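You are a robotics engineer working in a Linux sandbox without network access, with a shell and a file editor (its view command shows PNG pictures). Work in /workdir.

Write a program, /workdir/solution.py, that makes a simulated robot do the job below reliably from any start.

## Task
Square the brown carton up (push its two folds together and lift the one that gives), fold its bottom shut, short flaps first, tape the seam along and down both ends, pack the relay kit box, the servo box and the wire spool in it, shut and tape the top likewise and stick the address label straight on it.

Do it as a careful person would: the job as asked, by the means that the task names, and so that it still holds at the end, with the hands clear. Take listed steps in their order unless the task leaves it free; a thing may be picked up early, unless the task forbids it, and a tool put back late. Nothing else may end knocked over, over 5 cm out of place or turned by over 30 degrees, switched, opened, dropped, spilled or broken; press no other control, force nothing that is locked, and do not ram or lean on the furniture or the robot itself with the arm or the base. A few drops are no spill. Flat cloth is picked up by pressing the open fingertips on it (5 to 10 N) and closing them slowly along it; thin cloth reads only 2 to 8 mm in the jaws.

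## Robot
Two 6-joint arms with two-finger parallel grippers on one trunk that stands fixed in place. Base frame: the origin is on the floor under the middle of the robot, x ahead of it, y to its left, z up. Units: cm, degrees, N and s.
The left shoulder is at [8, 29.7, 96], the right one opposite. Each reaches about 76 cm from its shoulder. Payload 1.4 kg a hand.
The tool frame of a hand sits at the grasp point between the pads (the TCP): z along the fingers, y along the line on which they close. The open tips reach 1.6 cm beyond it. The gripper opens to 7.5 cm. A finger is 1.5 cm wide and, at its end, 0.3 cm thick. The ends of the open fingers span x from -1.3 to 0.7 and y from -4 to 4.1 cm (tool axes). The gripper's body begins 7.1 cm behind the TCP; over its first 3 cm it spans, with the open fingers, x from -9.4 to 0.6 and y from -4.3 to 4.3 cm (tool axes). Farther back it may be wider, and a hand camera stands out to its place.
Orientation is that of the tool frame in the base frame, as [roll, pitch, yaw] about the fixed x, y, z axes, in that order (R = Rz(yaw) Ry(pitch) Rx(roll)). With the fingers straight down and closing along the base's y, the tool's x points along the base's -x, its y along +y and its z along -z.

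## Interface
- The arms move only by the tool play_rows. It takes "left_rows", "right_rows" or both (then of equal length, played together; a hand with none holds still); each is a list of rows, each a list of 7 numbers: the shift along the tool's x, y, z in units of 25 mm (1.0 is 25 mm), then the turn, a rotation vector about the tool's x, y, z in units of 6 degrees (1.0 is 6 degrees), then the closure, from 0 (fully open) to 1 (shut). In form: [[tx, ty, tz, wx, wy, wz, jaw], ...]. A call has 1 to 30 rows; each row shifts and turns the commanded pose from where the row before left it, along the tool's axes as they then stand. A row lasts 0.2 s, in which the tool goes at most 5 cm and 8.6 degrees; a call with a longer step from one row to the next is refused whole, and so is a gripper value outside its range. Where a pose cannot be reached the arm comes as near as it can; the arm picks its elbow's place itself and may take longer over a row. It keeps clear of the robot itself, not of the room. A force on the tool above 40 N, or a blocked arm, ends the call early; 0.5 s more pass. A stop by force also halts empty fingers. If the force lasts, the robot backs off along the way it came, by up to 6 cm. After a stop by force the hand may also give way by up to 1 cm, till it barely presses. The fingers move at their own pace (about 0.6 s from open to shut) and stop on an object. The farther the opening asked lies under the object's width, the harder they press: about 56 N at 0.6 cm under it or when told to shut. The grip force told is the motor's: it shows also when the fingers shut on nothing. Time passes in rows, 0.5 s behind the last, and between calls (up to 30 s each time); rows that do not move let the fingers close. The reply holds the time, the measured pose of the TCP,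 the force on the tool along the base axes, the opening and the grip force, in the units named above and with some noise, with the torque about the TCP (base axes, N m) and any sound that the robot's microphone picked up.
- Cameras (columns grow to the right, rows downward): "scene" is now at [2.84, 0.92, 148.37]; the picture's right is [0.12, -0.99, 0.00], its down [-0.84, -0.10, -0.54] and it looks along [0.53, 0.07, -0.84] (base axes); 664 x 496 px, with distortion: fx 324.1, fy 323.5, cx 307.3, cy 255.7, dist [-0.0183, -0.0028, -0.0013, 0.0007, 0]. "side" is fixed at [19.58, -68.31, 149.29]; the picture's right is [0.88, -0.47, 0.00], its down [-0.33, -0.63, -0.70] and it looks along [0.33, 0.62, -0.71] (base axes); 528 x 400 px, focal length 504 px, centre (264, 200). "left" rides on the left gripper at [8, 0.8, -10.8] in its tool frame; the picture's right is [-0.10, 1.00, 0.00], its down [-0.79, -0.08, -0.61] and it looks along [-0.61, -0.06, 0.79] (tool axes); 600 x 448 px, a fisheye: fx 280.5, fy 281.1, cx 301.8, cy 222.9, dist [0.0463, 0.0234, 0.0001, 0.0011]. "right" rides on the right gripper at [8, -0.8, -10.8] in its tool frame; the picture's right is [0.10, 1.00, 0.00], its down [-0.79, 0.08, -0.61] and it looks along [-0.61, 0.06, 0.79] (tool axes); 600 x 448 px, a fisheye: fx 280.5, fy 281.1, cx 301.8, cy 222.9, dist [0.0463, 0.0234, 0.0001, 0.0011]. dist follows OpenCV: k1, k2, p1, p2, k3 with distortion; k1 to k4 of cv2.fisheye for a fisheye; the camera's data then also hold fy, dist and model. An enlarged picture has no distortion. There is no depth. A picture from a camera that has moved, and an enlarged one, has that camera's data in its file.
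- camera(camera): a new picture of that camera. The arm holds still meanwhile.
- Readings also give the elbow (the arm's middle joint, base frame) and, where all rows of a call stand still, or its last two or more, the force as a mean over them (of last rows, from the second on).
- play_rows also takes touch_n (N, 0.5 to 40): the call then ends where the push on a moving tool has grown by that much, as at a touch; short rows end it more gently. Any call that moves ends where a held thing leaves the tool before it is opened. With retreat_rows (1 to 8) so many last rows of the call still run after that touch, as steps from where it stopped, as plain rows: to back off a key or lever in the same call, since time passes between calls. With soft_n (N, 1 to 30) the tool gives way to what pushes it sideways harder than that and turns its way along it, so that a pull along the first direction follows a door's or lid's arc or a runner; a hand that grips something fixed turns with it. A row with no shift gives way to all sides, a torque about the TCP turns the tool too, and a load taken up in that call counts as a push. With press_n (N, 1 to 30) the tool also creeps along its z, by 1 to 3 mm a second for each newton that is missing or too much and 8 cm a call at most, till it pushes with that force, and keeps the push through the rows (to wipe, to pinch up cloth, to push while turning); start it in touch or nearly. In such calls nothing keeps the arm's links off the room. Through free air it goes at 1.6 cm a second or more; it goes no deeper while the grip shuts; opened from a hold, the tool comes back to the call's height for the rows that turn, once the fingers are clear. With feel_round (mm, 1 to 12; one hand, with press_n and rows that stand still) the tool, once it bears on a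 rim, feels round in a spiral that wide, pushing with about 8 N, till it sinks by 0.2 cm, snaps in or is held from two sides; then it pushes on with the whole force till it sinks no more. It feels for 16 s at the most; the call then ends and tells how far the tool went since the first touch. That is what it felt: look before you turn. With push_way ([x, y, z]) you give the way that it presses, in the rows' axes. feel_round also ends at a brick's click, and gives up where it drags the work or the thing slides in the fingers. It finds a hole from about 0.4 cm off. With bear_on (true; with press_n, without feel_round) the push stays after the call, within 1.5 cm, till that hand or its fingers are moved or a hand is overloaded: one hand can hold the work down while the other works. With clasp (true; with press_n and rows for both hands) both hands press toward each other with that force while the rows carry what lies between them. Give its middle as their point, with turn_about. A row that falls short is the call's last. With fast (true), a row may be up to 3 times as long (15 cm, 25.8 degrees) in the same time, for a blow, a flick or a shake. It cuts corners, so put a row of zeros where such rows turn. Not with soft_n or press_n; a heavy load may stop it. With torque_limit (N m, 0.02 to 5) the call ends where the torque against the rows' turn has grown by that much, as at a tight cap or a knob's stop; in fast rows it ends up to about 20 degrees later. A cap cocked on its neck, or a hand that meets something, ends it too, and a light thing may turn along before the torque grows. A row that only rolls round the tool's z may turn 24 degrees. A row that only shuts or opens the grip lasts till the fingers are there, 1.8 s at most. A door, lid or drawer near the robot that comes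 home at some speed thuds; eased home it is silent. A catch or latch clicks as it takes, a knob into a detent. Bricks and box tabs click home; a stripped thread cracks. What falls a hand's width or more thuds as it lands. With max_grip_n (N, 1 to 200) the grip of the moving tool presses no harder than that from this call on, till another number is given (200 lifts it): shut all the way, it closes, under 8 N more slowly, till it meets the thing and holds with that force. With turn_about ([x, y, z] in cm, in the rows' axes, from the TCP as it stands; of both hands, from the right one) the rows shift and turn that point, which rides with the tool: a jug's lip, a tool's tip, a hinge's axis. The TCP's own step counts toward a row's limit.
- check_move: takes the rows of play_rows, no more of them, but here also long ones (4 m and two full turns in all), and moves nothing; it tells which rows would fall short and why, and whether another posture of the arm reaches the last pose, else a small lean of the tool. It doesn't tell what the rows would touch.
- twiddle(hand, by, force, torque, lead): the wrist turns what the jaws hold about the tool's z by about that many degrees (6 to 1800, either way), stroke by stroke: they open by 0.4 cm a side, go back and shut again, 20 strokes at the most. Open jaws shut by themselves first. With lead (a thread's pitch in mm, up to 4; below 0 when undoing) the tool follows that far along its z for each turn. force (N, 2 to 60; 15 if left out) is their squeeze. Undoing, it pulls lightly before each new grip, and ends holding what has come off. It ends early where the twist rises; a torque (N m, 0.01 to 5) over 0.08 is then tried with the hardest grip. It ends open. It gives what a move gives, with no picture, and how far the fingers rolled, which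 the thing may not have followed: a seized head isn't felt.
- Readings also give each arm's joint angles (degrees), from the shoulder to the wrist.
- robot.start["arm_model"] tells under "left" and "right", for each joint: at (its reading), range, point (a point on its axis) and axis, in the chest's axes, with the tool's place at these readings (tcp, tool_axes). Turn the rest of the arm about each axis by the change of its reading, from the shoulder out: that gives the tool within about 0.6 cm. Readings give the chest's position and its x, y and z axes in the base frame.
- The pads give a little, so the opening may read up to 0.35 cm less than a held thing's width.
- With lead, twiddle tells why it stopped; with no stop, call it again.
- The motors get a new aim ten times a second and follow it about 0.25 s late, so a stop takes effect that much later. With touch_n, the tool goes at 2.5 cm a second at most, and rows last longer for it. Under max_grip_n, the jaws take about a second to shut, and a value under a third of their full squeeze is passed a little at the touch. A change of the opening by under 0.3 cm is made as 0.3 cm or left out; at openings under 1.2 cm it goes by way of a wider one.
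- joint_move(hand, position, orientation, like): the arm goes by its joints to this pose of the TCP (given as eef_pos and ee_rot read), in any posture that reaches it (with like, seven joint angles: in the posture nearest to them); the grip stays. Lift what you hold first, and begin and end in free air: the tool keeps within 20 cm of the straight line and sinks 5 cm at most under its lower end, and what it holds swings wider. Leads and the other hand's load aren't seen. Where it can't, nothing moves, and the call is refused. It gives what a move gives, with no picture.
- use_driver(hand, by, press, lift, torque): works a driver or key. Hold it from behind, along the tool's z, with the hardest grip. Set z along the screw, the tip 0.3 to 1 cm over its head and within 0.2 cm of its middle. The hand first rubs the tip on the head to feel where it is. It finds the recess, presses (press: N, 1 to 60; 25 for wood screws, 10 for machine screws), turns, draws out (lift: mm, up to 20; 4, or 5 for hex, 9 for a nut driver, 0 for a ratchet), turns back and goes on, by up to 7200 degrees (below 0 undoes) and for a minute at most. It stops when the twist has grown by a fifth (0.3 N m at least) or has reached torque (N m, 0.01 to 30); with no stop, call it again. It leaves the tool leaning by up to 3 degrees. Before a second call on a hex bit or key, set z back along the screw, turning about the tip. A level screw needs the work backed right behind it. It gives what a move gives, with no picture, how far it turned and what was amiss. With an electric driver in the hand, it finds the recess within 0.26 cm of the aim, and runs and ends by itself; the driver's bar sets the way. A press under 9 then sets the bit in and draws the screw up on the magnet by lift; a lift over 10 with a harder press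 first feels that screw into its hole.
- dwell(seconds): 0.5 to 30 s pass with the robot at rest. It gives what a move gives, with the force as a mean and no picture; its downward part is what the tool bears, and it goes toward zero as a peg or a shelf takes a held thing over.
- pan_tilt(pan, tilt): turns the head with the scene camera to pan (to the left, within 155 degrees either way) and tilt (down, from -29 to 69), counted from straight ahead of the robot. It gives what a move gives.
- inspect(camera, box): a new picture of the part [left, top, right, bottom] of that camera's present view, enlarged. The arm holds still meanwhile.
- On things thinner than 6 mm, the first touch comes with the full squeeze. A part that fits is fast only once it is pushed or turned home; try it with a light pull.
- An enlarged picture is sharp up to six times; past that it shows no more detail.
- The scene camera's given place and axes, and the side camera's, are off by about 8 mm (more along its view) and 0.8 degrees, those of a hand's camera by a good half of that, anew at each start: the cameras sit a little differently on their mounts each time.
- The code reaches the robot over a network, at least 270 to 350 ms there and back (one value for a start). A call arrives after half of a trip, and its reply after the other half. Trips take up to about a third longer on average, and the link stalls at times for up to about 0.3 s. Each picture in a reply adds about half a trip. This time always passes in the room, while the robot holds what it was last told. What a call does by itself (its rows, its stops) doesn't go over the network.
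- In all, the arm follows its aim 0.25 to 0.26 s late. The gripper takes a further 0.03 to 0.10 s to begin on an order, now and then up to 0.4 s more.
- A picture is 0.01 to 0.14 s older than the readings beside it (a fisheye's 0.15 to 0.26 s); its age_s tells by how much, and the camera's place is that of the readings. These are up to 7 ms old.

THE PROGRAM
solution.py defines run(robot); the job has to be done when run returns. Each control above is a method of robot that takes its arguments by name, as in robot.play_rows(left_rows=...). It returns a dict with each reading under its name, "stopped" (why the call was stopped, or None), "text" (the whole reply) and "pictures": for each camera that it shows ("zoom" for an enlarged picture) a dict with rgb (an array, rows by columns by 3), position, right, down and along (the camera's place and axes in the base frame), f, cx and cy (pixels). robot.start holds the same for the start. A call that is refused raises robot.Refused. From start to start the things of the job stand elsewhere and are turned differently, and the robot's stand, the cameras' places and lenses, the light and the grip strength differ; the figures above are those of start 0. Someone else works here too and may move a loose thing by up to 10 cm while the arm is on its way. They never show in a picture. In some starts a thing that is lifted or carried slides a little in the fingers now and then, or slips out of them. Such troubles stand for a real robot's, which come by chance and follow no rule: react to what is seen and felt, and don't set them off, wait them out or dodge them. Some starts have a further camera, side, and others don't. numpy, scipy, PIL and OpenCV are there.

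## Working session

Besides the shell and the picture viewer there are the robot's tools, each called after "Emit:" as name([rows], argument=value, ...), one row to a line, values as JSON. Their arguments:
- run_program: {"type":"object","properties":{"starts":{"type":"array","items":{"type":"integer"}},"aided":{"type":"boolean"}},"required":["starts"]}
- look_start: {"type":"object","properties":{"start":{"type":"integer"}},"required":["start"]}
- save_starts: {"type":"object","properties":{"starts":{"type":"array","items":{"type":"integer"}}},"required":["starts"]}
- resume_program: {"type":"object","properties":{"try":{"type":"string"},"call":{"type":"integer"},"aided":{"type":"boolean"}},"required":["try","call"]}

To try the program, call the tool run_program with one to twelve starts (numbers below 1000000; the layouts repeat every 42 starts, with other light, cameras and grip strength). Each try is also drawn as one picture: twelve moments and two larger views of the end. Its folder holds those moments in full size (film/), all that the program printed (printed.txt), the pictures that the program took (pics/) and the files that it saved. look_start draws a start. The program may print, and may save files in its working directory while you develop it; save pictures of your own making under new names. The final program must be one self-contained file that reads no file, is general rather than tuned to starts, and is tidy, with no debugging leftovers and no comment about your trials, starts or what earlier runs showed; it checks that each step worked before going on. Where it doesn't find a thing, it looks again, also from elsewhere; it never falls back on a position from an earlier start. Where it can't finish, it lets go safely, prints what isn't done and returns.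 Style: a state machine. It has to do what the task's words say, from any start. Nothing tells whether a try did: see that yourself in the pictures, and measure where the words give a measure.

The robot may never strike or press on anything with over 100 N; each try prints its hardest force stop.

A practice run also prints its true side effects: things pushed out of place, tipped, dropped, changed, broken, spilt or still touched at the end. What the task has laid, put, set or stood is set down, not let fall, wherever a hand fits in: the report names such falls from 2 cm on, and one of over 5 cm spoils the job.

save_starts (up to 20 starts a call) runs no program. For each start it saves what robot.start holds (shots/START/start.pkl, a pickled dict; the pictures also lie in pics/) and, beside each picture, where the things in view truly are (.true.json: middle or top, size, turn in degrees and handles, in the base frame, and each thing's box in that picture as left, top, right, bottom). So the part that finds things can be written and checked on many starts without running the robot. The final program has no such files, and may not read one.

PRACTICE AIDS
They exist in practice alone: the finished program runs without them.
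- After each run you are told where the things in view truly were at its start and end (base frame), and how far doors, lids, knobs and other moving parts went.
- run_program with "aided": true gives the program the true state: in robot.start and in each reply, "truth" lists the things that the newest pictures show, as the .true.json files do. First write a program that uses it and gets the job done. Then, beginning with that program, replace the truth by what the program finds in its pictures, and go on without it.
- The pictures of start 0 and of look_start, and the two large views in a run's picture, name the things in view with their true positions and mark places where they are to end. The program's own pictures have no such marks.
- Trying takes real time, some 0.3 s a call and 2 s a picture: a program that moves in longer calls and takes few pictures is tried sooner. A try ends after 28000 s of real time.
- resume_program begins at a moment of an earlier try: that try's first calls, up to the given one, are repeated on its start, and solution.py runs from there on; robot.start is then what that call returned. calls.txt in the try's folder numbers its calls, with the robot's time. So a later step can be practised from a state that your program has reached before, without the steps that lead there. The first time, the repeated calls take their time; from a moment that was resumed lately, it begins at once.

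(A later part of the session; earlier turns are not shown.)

```bash
cd /workdir; cat src/h_plans.py src/h_tools.py
```

```text
# ---------------------------------------------------------------- planning the work on the carton

FLAP_BITE = 1.7                                         # the grasp point lies so far inside a flap's edge
PINCH_OPEN, PINCH_SHUT, PINCH_DEPTH = 7.2, 2.1, 3.0
WIDEST_CORNER = 135


def apply(R, v):
    return (R @ v[..., None])[..., 0]


def stations(room, carton, ideal, spread=30):
    """Free places for the carton, those nearest to the ideal one first."""
    x, y, off = grid(np.arange(29, 66, 3), np.arange(-36, 37, 3), np.arange(-spread, spread + 1, 10))
    course = ideal[2] + off + np.round(0.5 * (np.degrees(np.arctan2(y, x)) - heading(ideal)))
    points = carton.but(place=vec(0, 0, 0)).frame()[::3] @ np.swapaxes(rz(course), 1, 2) + np.stack([x, y, 0 * x], -1)[:, None]
    free = np.minimum(gap(np.insert(points, 3, 0, axis=-1), room.boxes()[1:] + [PLATE]), 3 * room.on_table(points).min(-1) + 4)
    cost = np.hypot(x - ideal[0], y - ideal[1]) / 4 + np.abs(off) / 10 + np.maximum(6 - free, 0) / 2
    return [carton.but(place=vec(x[k], y[k], course[k])) for k in np.argsort(cost)[:300] if free[k] > 1.5]


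def first_good(candidates, plan, good=1.0, patience=40):
    """The first candidate whose plan scores well, or else the best of those tried, with its plan."""
    best = None, None
    for count, candidate in enumerate(candidates):
        made = plan(candidate)
        if made and (not best[1] or made.score > best[1].score):
            best = candidate, made
        if best[1] and best[1].score >= good * (1 - count / patience):
            break
    return best


def fold_arc(flat, tip, angles):
    """The way of a fingertip that lifts the fold which gives, from where it touches."""
    angles = np.array(angles, float)[:, None]
    return tip[..., None, :] + (WIDTH + 0.2) * ((cos(angles) - 1) * flat.R[:, 0] + np.maximum(sin(angles) - 0.035, 0) * Z)


def plan_squaring(room, flat):
    """The left fingertip stands behind one fold while the right one pushes the other and lifts it."""
    if room.room_round(flat.but(corner=105)) < 0.5:
        return None
    courses = []
    for hand, tilts, best_tilt in ((LEFT, (21, 27, 33), 33), (RIGHT, (8, 14), 8)):
        s = SIGN[hand]
        off, tilt, lean = grid((-3, -1.5, 0, 1.5, 3), tilts, range(0, 61, 10))
        R = (rz(flat.place[2] + 90) @ rx(-s * tilt) @ ry(-lean) @ DOWN)[:, None]
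        tip = placed(np.stack([0 * off - s * (LENGTH + WIDTH + 2.8) / 2, off, 0 * off + 0.2], -1), flat.place)
        way = tip[:, None] + 0 * fold_arc(flat, tip, [0] * 5) if hand == LEFT else fold_arc(flat, tip, (0, 30, 60, 85, 110))
        cost = np.abs(off) / 10 + np.abs(tilt - best_tilt) / 15 + np.abs(lean - 30) / 100
        courses.append(Courses(hand, way - R @ TIP, R, cost).clear(room.boxes()[1:]).clear(room.boxes()[:1], part=BEYOND_FINGERS))
    return best_pair(*courses, count=4)


def plan_drag(room, flat, goal):
    """Two fingertips press on the flat carton and slide it."""
    course = [flat.toward(goal, share) for share in np.linspace(0, 1, 4)]
    if not room.lets_through(course):
        return None
    pairs = []
    for swing in (0, -25, 25):
        line = heading(flat.centre) / 2 + swing - (goal.place[2] - flat.place[2]) / 2
        courses = []
        for hand in HANDS:
            tips = np.array([c.centre + 9 * SIGN[hand] * rz(line + c.place[2] - flat.place[2]) @ Y for c in course])
            tips[:, 2] = TABLE + 1
            yaw, pitch = grid(range(-90, 91, 15), range(40, 91, 10))
            R = pointing(yaw, pitch)[:, None]
            courses.append(Courses(hand, tips - R @ TIP, R, (90 - pitch) / 100).clear(room.boxes(), part=BEYOND_FINGERS))
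        pairs.append(best_pair(*courses, count=8))
    return top(pairs)


def flap_courses(room, hand, carton, course, wall, lift, cost=0.0):
    """Ways to hold a flap while the carton goes through a course; the first and last poses are clear of the flap."""
    off, lean, flip = grid(np.arange(-4.5, 4.6, 1.5) * (1.5 if wall in LONG else 1), range(-75, 76, 15), (0, 180))
    course = [carton] + course + course[-1:]
    axes = np.array([c.axes[4 + wall] for c in course])
    p = np.array([c.middles[4 + wall] for c in course]) + (FLAP / 2 - FLAP_BITE) * axes[..., 2]
    p[0], p[-1] = (p[0] + p[1]) / 2 + 4.5 * axes[0, :, 2], p[-1] + 4.3 * axes[-1, :, 2]
    p[2:-2, 2] += lift
    axes[0] = axes[1]
    courses = Courses(hand, p + off[:, None, None] * axes[..., 0], axes @ (ry(lean) @ DOWN @ rz(flip))[:, None],
                      cost + np.abs(lean) / 150 + np.abs(off) / 20, 3.5)
    for step in (1, len(course) // 2, -2):
        courses.clear(course[step].panels([4 + wall]), [step], BEYOND_FINGERS)
        courses.clear(course[step].panels(set(range(12)) - {4 + wall}), [step], slack=0.3)
    return courses.clear(room.boxes())


def plan_carry(room, carton, goal):
    """One hand takes the carton by an open flap and turns, tips or slides it to the goal.

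    A lying carton is taken by its upper flap, which bends up to meet the slanting hand."""
    shares = np.linspace(0, 1, 7)
    course = [carton.toward(goal, share) for share in shares]
    if not room.lets_through(course):
        return None
    if carton.tilt == 0:
        walls = [wall for wall in WALLS if carton.flaps[wall] < 30]
        return top((flap_courses(room, hand, carton, course, wall, 0.2).best() for hand in HANDS for wall in walls), goal)
    plans = []
    for bend in (20, 30, 40):
        bent = [c.folded([2], -bend * (1 - share)) for c, share in zip(course, shares)]
        plans += [flap_courses(room, hand, carton, bent, 2, 0.4, bend / 60).best() for hand in HANDS]
    return top(plans, goal)


def plan_shear(room, carton, corner):
    """The hands hold opposite flaps and shear the tube to the given corner and back to square."""
    pairs = []
    for share in (0.5, 0, 1):
        corners = np.r_[np.linspace(carton.corner, corner, 5), (corner + 90) / 2, 90]
        course = [carton.but(corner=c, place=carton.place - share * (c - carton.corner) * Z) for c in corners]
        if room.lets_through(course):
            pairs += [best_pair(flap_courses(room, LEFT, carton, course, wall, 0.1),
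                                flap_courses(room, RIGHT, carton, course, (wall + 2) % 4, 0.1), 12, course[-1])
                      for wall in WALLS if carton.outward(wall)[1] > -0.3]
    return top(pairs)


def flap_arc(carton, wall, angles, radius):
    """Points on the outside of a flap at the given angles."""
    angles, out = np.array(angles, float)[:, None], carton.outward(wall)
    return carton.hinges[4 + wall] + radius * (cos(angles) * Z - sin(angles) * out) + 0.5 * (cos(angles) * out + sin(angles) * Z)


def facing_walls(carton, walls):
    """For each hand the wall that lies on its side."""
    order = sorted(walls, key=lambda wall: -(carton.outward(wall) @ rz(heading(carton.centre) / 2))[1])
    return dict(zip(HANDS, order))


def plan_short(room, carton):
    """Each open hand folds a short flap in with one finger, then pinches it against its wall."""
    courses = []
    for hand, wall in facing_walls(carton, SHORT).items():
        off, lean, slant, flip = grid(np.arange(-4, 4.1, 1), range(-30, 31, 5), (0, 20, 40), (0, 180))
        frame, out, hinge = carton.axes[wall], carton.outward(wall), carton.hinges[4 + wall]
        inner = np.vstack([flap_arc(carton, wall, (-25, 10, 50, 90), 5.5), hinge - 5.1 * out - PINCH_DEPTH * Z,
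                           hinge - (PINCH_SHUT - BOARD) * out - PINCH_DEPTH * Z, hinge - 5.1 * out + 3 * Z])
        R = frame @ rx(-slant[:, None] * vec(1, 1, 0.8, 0.3, 0, 0, 0.3)) @ (ry(lean) @ DOWN @ rz(flip))[:, None]
        outer = R[..., 1] * np.sign(R[..., 1] @ out)[..., None]
        half = np.where(np.arange(7) == 5, PINCH_SHUT, PINCH_OPEN)[:, None] / 2
        p = inner + half * outer - R @ TIP + off[:, None, None] * frame[:, 0]
        cost = np.abs(off) / 20 + np.abs(lean) / 100 + slant / 200
        courses.append(Courses(hand, p, R, cost, PINCH_OPEN).clear(carton.panels([0, 2, 4, 6]), weight=1.5).clear(room.boxes()))
    return best_pair(*courses, count=10)


LONG_ANGLES = (-30, 0, 25, 50, 75, 92)


def plan_long(room, carton):
    """Each closed hand folds a long flap down; the last pose stands against the wall below that flap."""
    courses = []
    for hand, wall in facing_walls(carton, LONG).items():
        yaw, pitch, roll = grid(range(-180, 180, 15), range(30, 91, 10), range(-105, 106, 15))
        R = pointing(yaw, pitch, roll)[:, None]
        tips = np.vstack([flap_arc(carton, wall, LONG_ANGLES, 5), flap_arc(carton, wall, [0], -0.3)])
        one = Courses(hand, tips - R @ TIP, R, np.abs(roll) / 500)
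        for step, angle in ((1, 0), (3, 50), (5, 92), (6, 0)):
            flap = carton.folded(LONG, angle).panels([4 + wall])
            one.clear(flap, [step], FINGERS, 3, 0.35).clear(flap, [step], BEYOND_FINGERS)
        beyond = Box(carton.centre - 11.5 * carton.outward(wall), [30, 10, 40], carton.R)
        courses.append(one.clear([beyond] + room.boxes() + carton.panels(WALLS), part=BEYOND_FINGERS))
    return best_pair(*courses, count=6)


def plan_clasp(room, carton, goal):
    """The fingertips clasp the short walls and carry the carton; the first and last poses stand off the walls."""
    course = [carton.toward(goal, share) for share in np.linspace(0, 1, 7)]
    if not room.lets_through(course):
        return None
    course = course[:1] * 2 + course + course[-1:] * 2
    frames, lift = np.array([c.R for c in course]), np.r_[0, 0, [1.5] * 7, 0, 0][:, None] * Z
    courses = []
    for hand, wall in facing_walls(carton, SHORT).items():
        side = 2 - wall
        swing, slant, roll = grid(range(-180, 180, 15), (25, 35, 45, 55), range(-180, 180, 30))
        R = frames @ (rx(swing) @ pointing(90 + 90 * side, slant, roll))[:, None]
        off = side * (LENGTH / 2 + BOARD + np.r_[3, np.zeros(9), 3])
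        p = np.array([c.at(x, 0, -1) for c, x in zip(course, off)]) + lift - R @ TIP
        one = Courses(hand, p, R, slant / 200).clear(room.boxes())
        for step in (1, 5, 9):
            one.clear([course[step].hull()], [step], BEYOND_FINGERS, slack=0.5)
        courses.append(one)
    return best_pair(*courses, count=6, goal=goal)


def plan_move(room, carton, goal):
    """Moves the standing carton by an open flap, or clasped when it has none."""
    return (plan_carry if carton.flaps[:4].min() < 30 else plan_clasp)(room, carton, goal)


def weakest(main, *others):
    """The main plan, scored by the worst of it and of the others, which are only made when needed."""
    for other in others:
        other = main and other()
        main = other and main._replace(score=min(main.score, other.score))
    return main


# ---------------------------------------------------------------- planning the work with the gun, the goods and the label

Grip = namedtuple('Grip', 'at R')                       # the tool's pose in the axes of the thing that it holds
WORK_GRIP = Grip(vec(2.9, 0, -0.2), pointing(180, 110))
ROLLER, GUN_MIDDLE, GUN_WEIGHT = vec(23.2, -4.57, 0), vec(12.1, 0.7, 0), 4.2
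GUN_BALLS = np.array([(x, 0, 0, 2) for x in (-4.5, -1.5)] + [(12.9 + 3 * cos(a), 1.45 + 3 * sin(a), 0, 2.9) for a in range(0, 360, 60)]
                     + [(19.4, -2.4, 0, 2.6), (23.2, -4.6, 1.5, 1.3), (23.2, -4.6, -1.5, 1.3)])
FAR_WALL, FIRST_STRETCH, NEAR_WALL, CUTTING = 92, 78, 27, 56        # how steeply the gun points down
TAPE_DOWN = 5.5                                         # how far the roller runs down each end
GUN_COURSE = [(15.5, 5, FAR_WALL), (15.5, -TAPE_DOWN, FAR_WALL), (12, -TAPE_DOWN, FAR_WALL), (12, 1.2, FAR_WALL),
              (3, 1.2, FIRST_STRETCH), (-2, 1.2, 52), (-7, 1.2, NEAR_WALL), (-12.5, 1.2, NEAR_WALL),
              (-12, -TAPE_DOWN - 0.5, NEAR_WALL), (-12, -TAPE_DOWN - 0.5, CUTTING), (-16, -1, CUTTING), (-16, 6, CUTTING)]
SLOTS = {'relay kit box': (2.3, 3.7), 'servo box': (3.2, 2.7), SPOOL: (4.0, 1.7)}
FLOOR, LET_GO = 2 * BOARD, 0.9
LABEL_BITE, LABEL_SIDE = 1.7, 2.8
LAYING = [(-1.8, 10, 22), (-1.8, 6, 22), (-3, 4, 24), (-3.7, 2, 26), (-3.95, 0.3, 28), (-3.95, 0.9, 28), (-8, 1.5, 28), (-12, 6, 28)]


def in_tool(grip, points):
    """Points or balls of a held thing in the tool's axes."""
    return np.concatenate([(points[..., :3] - grip.at) @ grip.R, points[..., 3:]], -1)


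def gun_grasp(place, grip, lift=0.0):
    return placed(grip.at + (GUN_HEIGHT + lift) * Z, place), rz(place[2]) @ grip.R


def backed(pose, distance):
    return pose[0] - distance * pose[1][..., 2], pose[1]


def laden(pose, grip, share=1.0):
    """The pose to command while the right hand bears a share of the gun's weight."""
    return pressing(RIGHT, pose, share * GUN_WEIGHT * Z, in_tool(grip, GUN_MIDDLE))


def one_course(hand, poses, cost=0.0, opening=0.0, load=()):
    return Courses(hand, np.array([[p for p, _ in poses]]), np.array([[R for _, R in poses]]), cost, opening, load)


def plan_gun_grasp(room, carton, place, grip):
    grasp = gun_grasp(place, grip)
    poses = [backed(grasp, 7), grasp, gun_grasp(place, grip, 7)]
    return one_course(RIGHT, poses, opening=6).clear(room.boxes('gun') + [carton.hull()], part=BEYOND_FINGERS).best()


def plan_gun_move(room, carton, place, goal):
    """The right hand takes the lying gun, with its camera toward the tail, and lays it down elsewhere."""
    goal = vec(*goal[:2], place[2] + wrap(goal[2] - place[2]))
    boxes, plans = room.boxes('gun') + [carton.hull()], []
    for pitch in (90, 80, 70, 60, 50):
        grip = Grip(vec(2.6, 0, -0.3), pointing(0, pitch))
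        carried = [gun_grasp(place + share * (goal - place), grip, 3) for share in np.linspace(0, 1, 5)]
        ends = gun_grasp(place, grip), gun_grasp(goal, grip)
        course = one_course(RIGHT, [backed(ends[0], 7), ends[0], *carried, ends[1], backed(ends[1], 7)],
                            (90 - pitch) / 80, 6, in_tool(grip, GUN_BALLS))
        plan = course.clear(boxes[1:], slice(1, -1)).best()
        plans.append(plan and plan._replace(goal=grip))
    return top(plans)


def plan_gun_parking(room, carton):
    """Where the gun is to lie so that the hand can take it the way it is used, and how it gets there."""
    place = room.places['gun']
    roll = placed(ROLL, place)[:2]
    x, y, angle = grid((0, -5, -10, -15), (0, 5, -5, -10), np.r_[20:111:10, -20:-111:-10])
    goals = [np.r_[roll + (x[k], y[k]) - (rz(place[2] + angle[k]) @ ROLL)[:2], place[2] + angle[k]]
             for k in np.argsort(np.hypot(x, y) * 8 + np.abs(angle) + 40 * (angle < 0))]

    def plan(goal):
        grasp = room.on_table(placed(ROLL, goal)) > 5 and plan_gun_grasp(room, carton, goal, WORK_GRIP)
        return weakest(grasp, lambda: plan_gun_move(room, carton, place, goal))

    return first_good(goals, plan, 1.5, 200)[0]


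def gun_pose(carton, x, y, z, steepness, roller=ROLLER):
    """The tool's pose with the gun's roller at a point counted from the middle of the carton's top."""
    R = carton.R @ ry(steepness) @ rx(90) @ WORK_GRIP.R
    return carton.on_top(x, y, z) - R @ in_tool(WORK_GRIP, roller), R


def plan_tape(room, carton):
    """The gun's course over the seam; the left hand first straddles the seam, then holds the carton at its side."""
    shut, boxes = carton.folded(WALLS, 90), room.boxes('gun')
    gun = one_course(RIGHT, [gun_pose(shut, x, 0, z, e) for x, z, e in GUN_COURSE], 0, 2.2, in_tool(WORK_GRIP, GUN_BALLS))
    gun = gun.clear(boxes).best()
    if not gun:
        return None
    x, yaw, pitch = grid((-6.3, -7), range(15, 46, 5), range(25, 61, 5))
    R = (shut.R @ pointing(-yaw, pitch))[:, None]
    tips = shut.on_top(0, 0) + x[:, None, None] * shut.R[:, 0] + vec(7, 3, 0.3)[:, None] * Z
    straddle = Courses(LEFT, tips - R @ TIP, R, yaw / 150 + np.abs(pitch - 35) / 100, 7.5)
    straddle.clear(carton.folded(LONG, 50).panels([4, 6]), [0], BEYOND_FINGERS, slack=0.5)
    x, yaw, pitch, roll = grid((-6, -3, 0), range(40, 91, 10), range(20, 51, 5), range(-60, 1, 20))
    R = (shut.R @ pointing(-yaw, pitch, roll))[:, None]
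    tips = shut.on_top(0, 6) + x[:, None, None] * shut.R[:, 0] + vec(3, 0.3)[:, None] * Z
    aside = Courses(LEFT, tips - R @ TIP, R, np.abs(pitch - 35) / 100)
    holds = []
    for courses, others in ((straddle, gun.balls[:5]), (aside, gun.balls[4:])):
        plans = courses.clear(boxes + [shut.hull()], part=BEYOND_FINGERS).ranked(40)
        apart = [ball_gap(plan.balls[-1], others).min() for plan in plans]
        holds.append(top(plan._replace(score=min(plan.score, room)) for plan, room in zip(plans, apart) if room > 0))
    if all(holds):
        return Plan(min(gun.score, *[hold.score for hold in holds]), {LEFT: holds[0].poses[LEFT] + holds[1].poses[LEFT], **gun.poses})


def item_balls(name):
    half = ITEMS[name][1]
    if name == SPOOL:
        return np.array([(1.1 * cos(a), 1.1 * sin(a), 0, 1.6) for a in range(0, 360, 60)])
    return np.c_[CUBE[::2] * (half - half[2]) * vec(1, 1, 0), [half[2]] * 4]


def packed_boxes(carton):
    return [Box(carton.at(*place[:2], FLOOR - DEPTH / 2 + ITEMS[name][1][2]), ITEMS[name][1], carton.R @ rz(place[2]))
            for name, place in carton.contents.items()]


def plan_pick(room, carton, name, hand, grip):
    """From above a thing down to it and up again."""
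    half, place = ITEMS[name][1], room.places[name]
    R = (rz(np.arange(0, 360, 30.0) if name == SPOOL else place[2] + vec(0, 180)) @ grip.R)[:, None]
    p = placed((half[2] + vec(0, 0, 5)[:, None]) * Z + grip.at, place) - vec(6, 0, 0)[:, None] * R[..., 2]
    return Courses(hand, p, R, opening=7.5).clear(room.boxes(name)[1:] + carton.panels()).best()


def plan_put(room, carton, name, hand, grip):
    """From above the carton down to a free slot on its floor, tilting to keep off the wall; the goal is that slot."""
    half = ITEMS[name][1]
    x, y, yaw, entry, tilt = grid((1, -1), (1, -1), (0, 180), (-20, -10, 0, 10, 20), range(-5, 26, 5))
    tilt = entry[:, None] * vec(1, 0.6, 0, 0) + (y * tilt)[:, None] * vec(0, 0.4, 0.9, 1)
    x, y = x * SLOTS[name][0], y * SLOTS[name][1]
    height = vec(DEPTH + FLAP + 1.5, 12, 6, FLOOR) + half[2] * cos(tilt) + half[1] * np.abs(sin(tilt))
    local = np.stack([x[:, None] * vec(0.7, 0.9, 1, 1), y[:, None] * vec(0, 0, 0.8, 1) + sin(tilt) * vec(3, 5, 0, 0),
                      height - DEPTH / 2], -1)
    turned = carton.R @ rx(tilt) @ rz(yaw)[:, None]
    courses = Courses(hand, carton.centre + local @ carton.R.T + turned @ grip.at, turned @ grip.R,
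                      np.abs(tilt).sum(-1) / 300, 2 * half[1] + LET_GO, in_tool(grip, item_balls(name)))
    courses.clear(carton.panels(range(8)), slice(2), weight=1.2).clear(carton.panels(range(8)), slice(2, 4), slack=0.7)
    plan = courses.clear(packed_boxes(carton), weight=2, slack=0.4).clear(room.boxes(name)[1:]).best(1.5)
    return plan and plan._replace(goal=vec(x[plan.number], y[plan.number], 0))


def plan_item(room, carton, name):
    """The pick whose grip suits the putting down best; the goal is that grip."""
    hand, plans = LEFT if room.places[name][1] > -5 else RIGHT, []
    for lean in range(-30, 31, 10):
        grip = Grip((ITEMS[name][1][2] - 0.5) * Z, ry(lean) @ DOWN)
        plan = weakest(plan_pick(room, carton, name, hand, grip), lambda: plan_put(room, carton, name, hand, grip))
        plans.append(plan and plan._replace(goal=grip))
    return top(plans)


def plan_peel(room, carton, roll):
    """The left hand takes the label by its free end and lifts it off the feeder."""
    place, pitch = room.places['label'], vec(22, 27, 32, 17)
    R = pointing(place[2], pitch, roll)[:, None]
    way = np.array([(-5.5, 0, 1.5), (-2.7, 0, 0), (0, 0, 0), (-1, 0, 1), (-4, 0, 4), (-7, 0, 9)])
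    tips = placed(way + vec(LABEL_BITE - LABEL[0], 0, FEED_HEIGHT - 0.2), place)
    courses = Courses(LEFT, tips - R @ TIP, R, np.abs(pitch - 22) / 30, 5)
    return courses.clear(room.boxes() + [carton.hull()], part=BEYOND_FINGERS).best()


def plan_stick(room, carton, roll):
    """The left hand lays the label along the carton's top, where the right fingertip pins it."""
    boxes, plans = room.boxes() + [carton.hull()], []
    yaw, pitch = grid(range(-30, 121, 15), range(35, 81, 15))
    R = pointing(yaw, pitch)[:, None]
    for y in (LABEL_SIDE, -LABEL_SIDE):
        lay = one_course(LEFT, [tip_at(carton.on_top(x, y, z), carton.R @ pointing(0, slope, roll)) for x, z, slope in LAYING], 0, 1.2)
        tips = np.array([carton.on_top(4, y, z) for z in (5, 5, 5, 5, 4, 0.3, 0.3, 5)])
        pin = Courses(RIGHT, tips - R @ TIP, R, (80 - pitch) / 200)
        plans.append(best_pair(*[courses.clear(boxes, part=BEYOND_FINGERS) for courses in (lay, pin)], 12))
    return top(plans)


def plan_label(room, carton):
    """The peeling whose grip suits the sticking best; the goal is the hand's roll."""
    return top(top([weakest(plan_peel(room, carton, roll), lambda: plan_stick(room, carton, roll))], roll) for roll in (90, -90))
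```

```bash
cd /workdir; cat src/j_worker.py
```

```text
# ---------------------------------------------------------------- what all steps share

RAISED = vec(0, -10, 60, 35, 90, 0)                     # joint angles that leave the table in view
FINDERS = {'gun': find_gun, 'label': find_label, **{name: lambda shot, name=name: find_item(shot, name) for name in ITEMS}}
Held = namedtuple('Held', 'name grip place')            # the place is where it can be set down


class Worker:
    """Looks at the carton and the things, moves the carton, and takes up and sets down things."""

    def __init__(self, robot):
        self.robot, self.room, self.carton, self.held = robot, Room(), None, {}
        self.arms = Arms(robot, lambda: self.room.boxes() + (self.carton.panels() if self.carton else []))
        self.eyes = Eyes(robot, self.arms)

    def raise_arms(self, *hands):
        goals = {hand: forward(hand, RAISED)[2:] for hand in hands or HANDS}
        far = {hand: goal for hand, goal in goals.items() if np.linalg.norm(goal[0] - self.arms.aim[hand][0]) > 3}
        if far:
            self.arms.travel(far)
        for hand in goals:
            self.arms.resettle(hand)

    def look(self, *guesses):
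        """Finds how the carton stands: close to a guess if it can, else by a search of the whole table."""
        guesses = guesses or (self.carton,)
        for attempt in range(4):
            centre = guesses[0].centre
            fit = CartonFit(self.eyes.close_up(centre, 24), centre)
            seen = max((fit.best(guess, () if guess.tilt else WALLS) for guess in guesses), key=fit.score)
            if fit.doubt(seen) < 0.2 and np.linalg.norm(seen.centre - centre) < 6:
                self.carton = seen
                return
            self.raise_arms()
            pan = heading(centre) + (0, 25, -25, 0)[attempt]
            guesses = (seen,) if fit.doubt(seen) < 0.2 else find_carton(self.eyes.turn_head(pan, 57), self.carton) or guesses
        raise Failed('the carton is not to be made out')

    def still_there(self):
        """Looks again when the hands have come near, as the carton may have been moved meanwhile."""
        before = self.carton
        fit = CartonFit(self.eyes.close_up(before.centre, 24), before.centre)
        seen = fit.best(before, rigid=True)
        if np.abs(seen.points - before.points)[WALLS].max() > 1.3 and fit.score(seen) > fit.score(before) + 15:
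            self.carton = seen
            raise Moved('the carton has been moved')

    def find(self, name):
        """Looks for a thing where it was last seen, then all round."""
        before = self.room.places[name]
        for pan in (None, heading(before), 0, 45, -45):
            if pan is not None:
                self.raise_arms()
                before = FINDERS[name](self.eyes.turn_head(pan, 57))
            if before is not None:
                middle = placed(ROLL * 0.7 if name == 'gun' else 3 * Z, before)
                place = FINDERS[name](self.eyes.close_up(middle, 19 if name == 'gun' else 14))
                if place is not None or pan is not None:
                    self.room.places[name] = before if place is None else place
                    return
        raise Failed('the %s is not to be seen' % name)

    def close_look(self, hand, name):
        """How far a thing lies from where it is thought to be, as the hand above it sees it."""
        self.eyes.from_hand(hand)
        return np.zeros(3)

    # -- moving the carton

    def approach(self, plan, jaw):
        self.arms.travel({hand: poses[0] for hand, poses in plan.poses.items()}, jaw)
        self.still_there()

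    def play(self, plan, steps, **options):
        return self.arms.follow([{hand: poses[k] for hand, poses in plan.poses.items()} for k in steps], **options)

    def by_flaps(self, plan, pause=None, seconds=0):
        """Takes hold of flaps, goes through the plan and lets go."""
        hands, count, before = list(plan.poses), len(next(iter(plan.poses.values()))), self.carton
        self.approach(plan, 0.5 if before.tilt == 0 else 0.07)
        self.play(plan, [1], step=1.2)
        held = self.arms.grip(hands, 1) > 0.1
        if held:
            self.play(plan, range(2, pause or count - 1), step=1.5)
            if pause:
                self.arms.wait(seconds)
                self.play(plan, range(pause, count - 1), step=1.5)
            self.carton = plan.goal
        self.arms.grip(hands, 0.55)
        self.play(plan, [-1 if held else 0], step=1.5)
        self.raise_arms(*hands)
        self.look()
        if not held:
            raise Failed('the flap was missed')

    def by_clasp(self, plan):
        """Carries the carton between the fingertips."""
        self.approach(plan, 1)
        self.play(plan, [1], step=0.6)
        courses = [{hand: poses[k] for hand, poses in plan.poses.items()} for k in range(1, len(plan.poses[LEFT]) - 1)]
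        force = 9 if self.carton.flaps[4:].min() > 80 or self.carton.flaps[:4].min() > 80 else 4
        self.arms.follow([{hand: pressing(hand, pose, force * unit(poses[OTHER[hand]][0] - pose[0])) for hand, pose in poses.items()}
                          for poses in courses], step=1)
        self.carton = plan.goal
        self.play(plan, [-2, -1], step=0.6)
        self.raise_arms()
        self.look()

    def bring(self, ideal, plan, good=1.0, spread=30):
        """Takes the standing carton to a place where `plan` can be done, if it isn't at one, and returns that plan."""
        for attempt in range(4):
            self.carton = self.carton.facing(ideal[2])
            made = plan(self.carton)
            if attempt == 3 or made and made.score >= good:
                break
            _, way = first_good(stations(self.room, self.carton, ideal, spread),
                                lambda goal: weakest(plan_move(self.room, self.carton, goal), lambda: plan(goal)), good + 0.4)
            if not way and not made:
                halfway = self.carton.toward(self.carton.but(place=ideal), 0.5)
                _, way = first_good(stations(self.room, self.carton, halfway.place, 10), lambda goal: plan_move(self.room, self.carton, goal))
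            if not way or made and made.score > way.score - 0.3:
                break
            (self.by_flaps if len(way.poses) == 1 else self.by_clasp)(way)
            good = min(good, way.score / 2)
        if not made:
            raise Failed('there is no room to work on the carton')
        return made

    # -- taking up and setting down

    def take_up(self, hand, name, grip, poses, width):
        """Goes down through the first two poses and shuts the jaws on a thing of that width."""
        arms = self.arms
        arms.travel({hand: poses[0]}, 0.2 if name == 'gun' else 0)
        off = self.close_look(hand, name)
        arms.line(hand, *[(p + off, R) for p, R in poses[:2]], step=1)
        if abs(arms.grip([hand], 1) - width) > 0.7:
            arms.grip([hand], 0)
            arms.line(hand, poses[0], step=1.5)
            raise Failed('the %s was missed' % name)
        self.held[hand] = Held(name, grip, self.room.places.pop(name))
        arms.load[hand] = in_tool(grip, GUN_BALLS + vec(0, 0, 0, 1.5) if name == 'gun' else item_balls(name))

    def let_go(self, hand, opening):
        self.arms.grip([hand], max(0, 1 - opening / 7.5))
        self.arms.load[hand] = ()
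        return self.held.pop(hand)

    def take_gun(self, grip):
        place = self.room.places['gun']
        grasp = gun_grasp(place, grip)
        self.take_up(RIGHT, 'gun', grip, [backed(grasp, 7), grasp], 2 * HANDLE[1])
        self.arms.line(RIGHT, laden(gun_grasp(place, grip, 3), grip), step=0.7)

    def lay_gun(self, place):
        """Lowers the gun from just above a place, until the table bears it, and lets go."""
        grip = self.held[RIGHT].grip
        self.arms.line(RIGHT, laden(gun_grasp(place, grip, 2.5), grip), step=1)
        self.arms.line(RIGHT, laden(gun_grasp(place, grip), grip, 0.5), gun_grasp(place, grip, -0.2), step=0.4)
        self.let_go(RIGHT, 6)
        self.room.places['gun'] = place
        self.arms.line(RIGHT, backed(gun_grasp(place, grip), 7), step=1.5)

    def move_gun(self, goal):
        plan = plan_gun_move(self.room, self.carton, self.room.places['gun'], goal)
        if not plan:
            raise Failed('there is no room to move the gun')
        self.take_gun(plan.goal)
        self.arms.line(RIGHT, *[laden(pose, plan.goal) for pose in plan.poses[RIGHT][2:-2]], step=1.2)
        self.lay_gun(goal)
        self.raise_arms(RIGHT)
        self.find('gun')

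    def set_down(self, hand):
        """Puts what a hand holds back where it was taken from."""
        name, grip, place = self.held[hand]
        if name == 'gun':
            self.arms.travel({RIGHT: laden(gun_grasp(place, grip, 7), grip)})
            self.lay_gun(place)
        else:
            self.room.places[name] = place
            poses = plan_pick(self.room, self.carton, name, hand, grip).poses[hand]
            self.arms.travel({hand: poses[2]})
            self.arms.line(hand, poses[1], step=0.7)
            self.let_go(hand, 7.5)
            self.arms.line(hand, poses[0], step=1.5)


class Stroke:
    """Runs the gun's roller over the carton: x counts toward its far end and z from its top."""

    def __init__(self, arms, carton):
        self.arms, self.carton, self.roller, self.side, self.heard = arms, carton, ROLLER, 0.0, ''

    def where(self):
        return (self.arms.point(RIGHT, in_tool(WORK_GRIP, self.roller)) - self.carton.on_top(0, 0)) @ self.carton.R

    def command(self, x, z, steepness, push=(0, 0)):
        pose = laden(gun_pose(self.carton, x, self.side, z, steepness, self.roller), WORK_GRIP)
        return pressing(RIGHT, pose, self.carton.R @ vec(push[0], 0, push[1]), in_tool(WORK_GRIP, self.roller))

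    def go(self, x, z, steepness, push=(0, 0), step=0.5):
        """Goes there, pushing along x and z with so many newtons, and returns the x and z that it got to."""
        if not self.arms.line(RIGHT, self.command(x, z, steepness, push), step=step):
            raise Failed('the gun is held up')
        self.heard += ''.join(re.findall('heard:.*', self.arms.reply['text']))
        x, y, z = self.where()
        self.side = np.clip(self.side - 0.35 * y, -2, 2)
        return x, z

    def up_far_end(self):
        for push in (7, 10):
            self.go(15, -TAPE_DOWN, FAR_WALL, step=1)
            self.go(14, -TAPE_DOWN, FAR_WALL)
            x, _ = self.go(12, -TAPE_DOWN, FAR_WALL, (-push, 0))
            wall, _ = self.go(x, -1.5, FAR_WALL, (-push, 0))
            if 'rip' in self.heard:
                break
        else:
            raise Failed('the tape does not stick')
        for height in np.arange(-1.2, 4.5, 0.3):
            x, z = self.go(wall, height, FAR_WALL, (-5, 0))
            if x < wall - 1.6:
                break
        _, z = self.go(x - 0.5, z, FAR_WALL - 2, (0, -6))
        return self.go(3, z, FIRST_STRETCH, (0, -7), 0.7)[1]

    def down_near_end(self, z):
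        self.go(-2, z, 52, (0, -7), 0.7)
        _, level = self.go(-7, z + 0.5, NEAR_WALL, (0, -8), 0.7)
        for along in np.arange(-7.5, -16, -0.5):
            x, z = self.go(along, level, NEAR_WALL, (0, -8))
            if z < level - 0.8:
                break
        self.go(x, level - 2.6, NEAR_WALL)
        wall, _ = self.go(x, level - 2.8, NEAR_WALL, (7, 0))
        self.go(wall, level - 1.7 - TAPE_DOWN, NEAR_WALL, (7, 0))
        self.heard = ''
        for steepness in (40, 48, CUTTING, CUTTING + 8):
            if 'snap' not in self.heard:
                self.go(wall, level - 1.7 - TAPE_DOWN, steepness, (5, 0))

    def away(self):
        for x, z, steepness in GUN_COURSE[-2:]:
            self.go(x, z, steepness, step=1)
```

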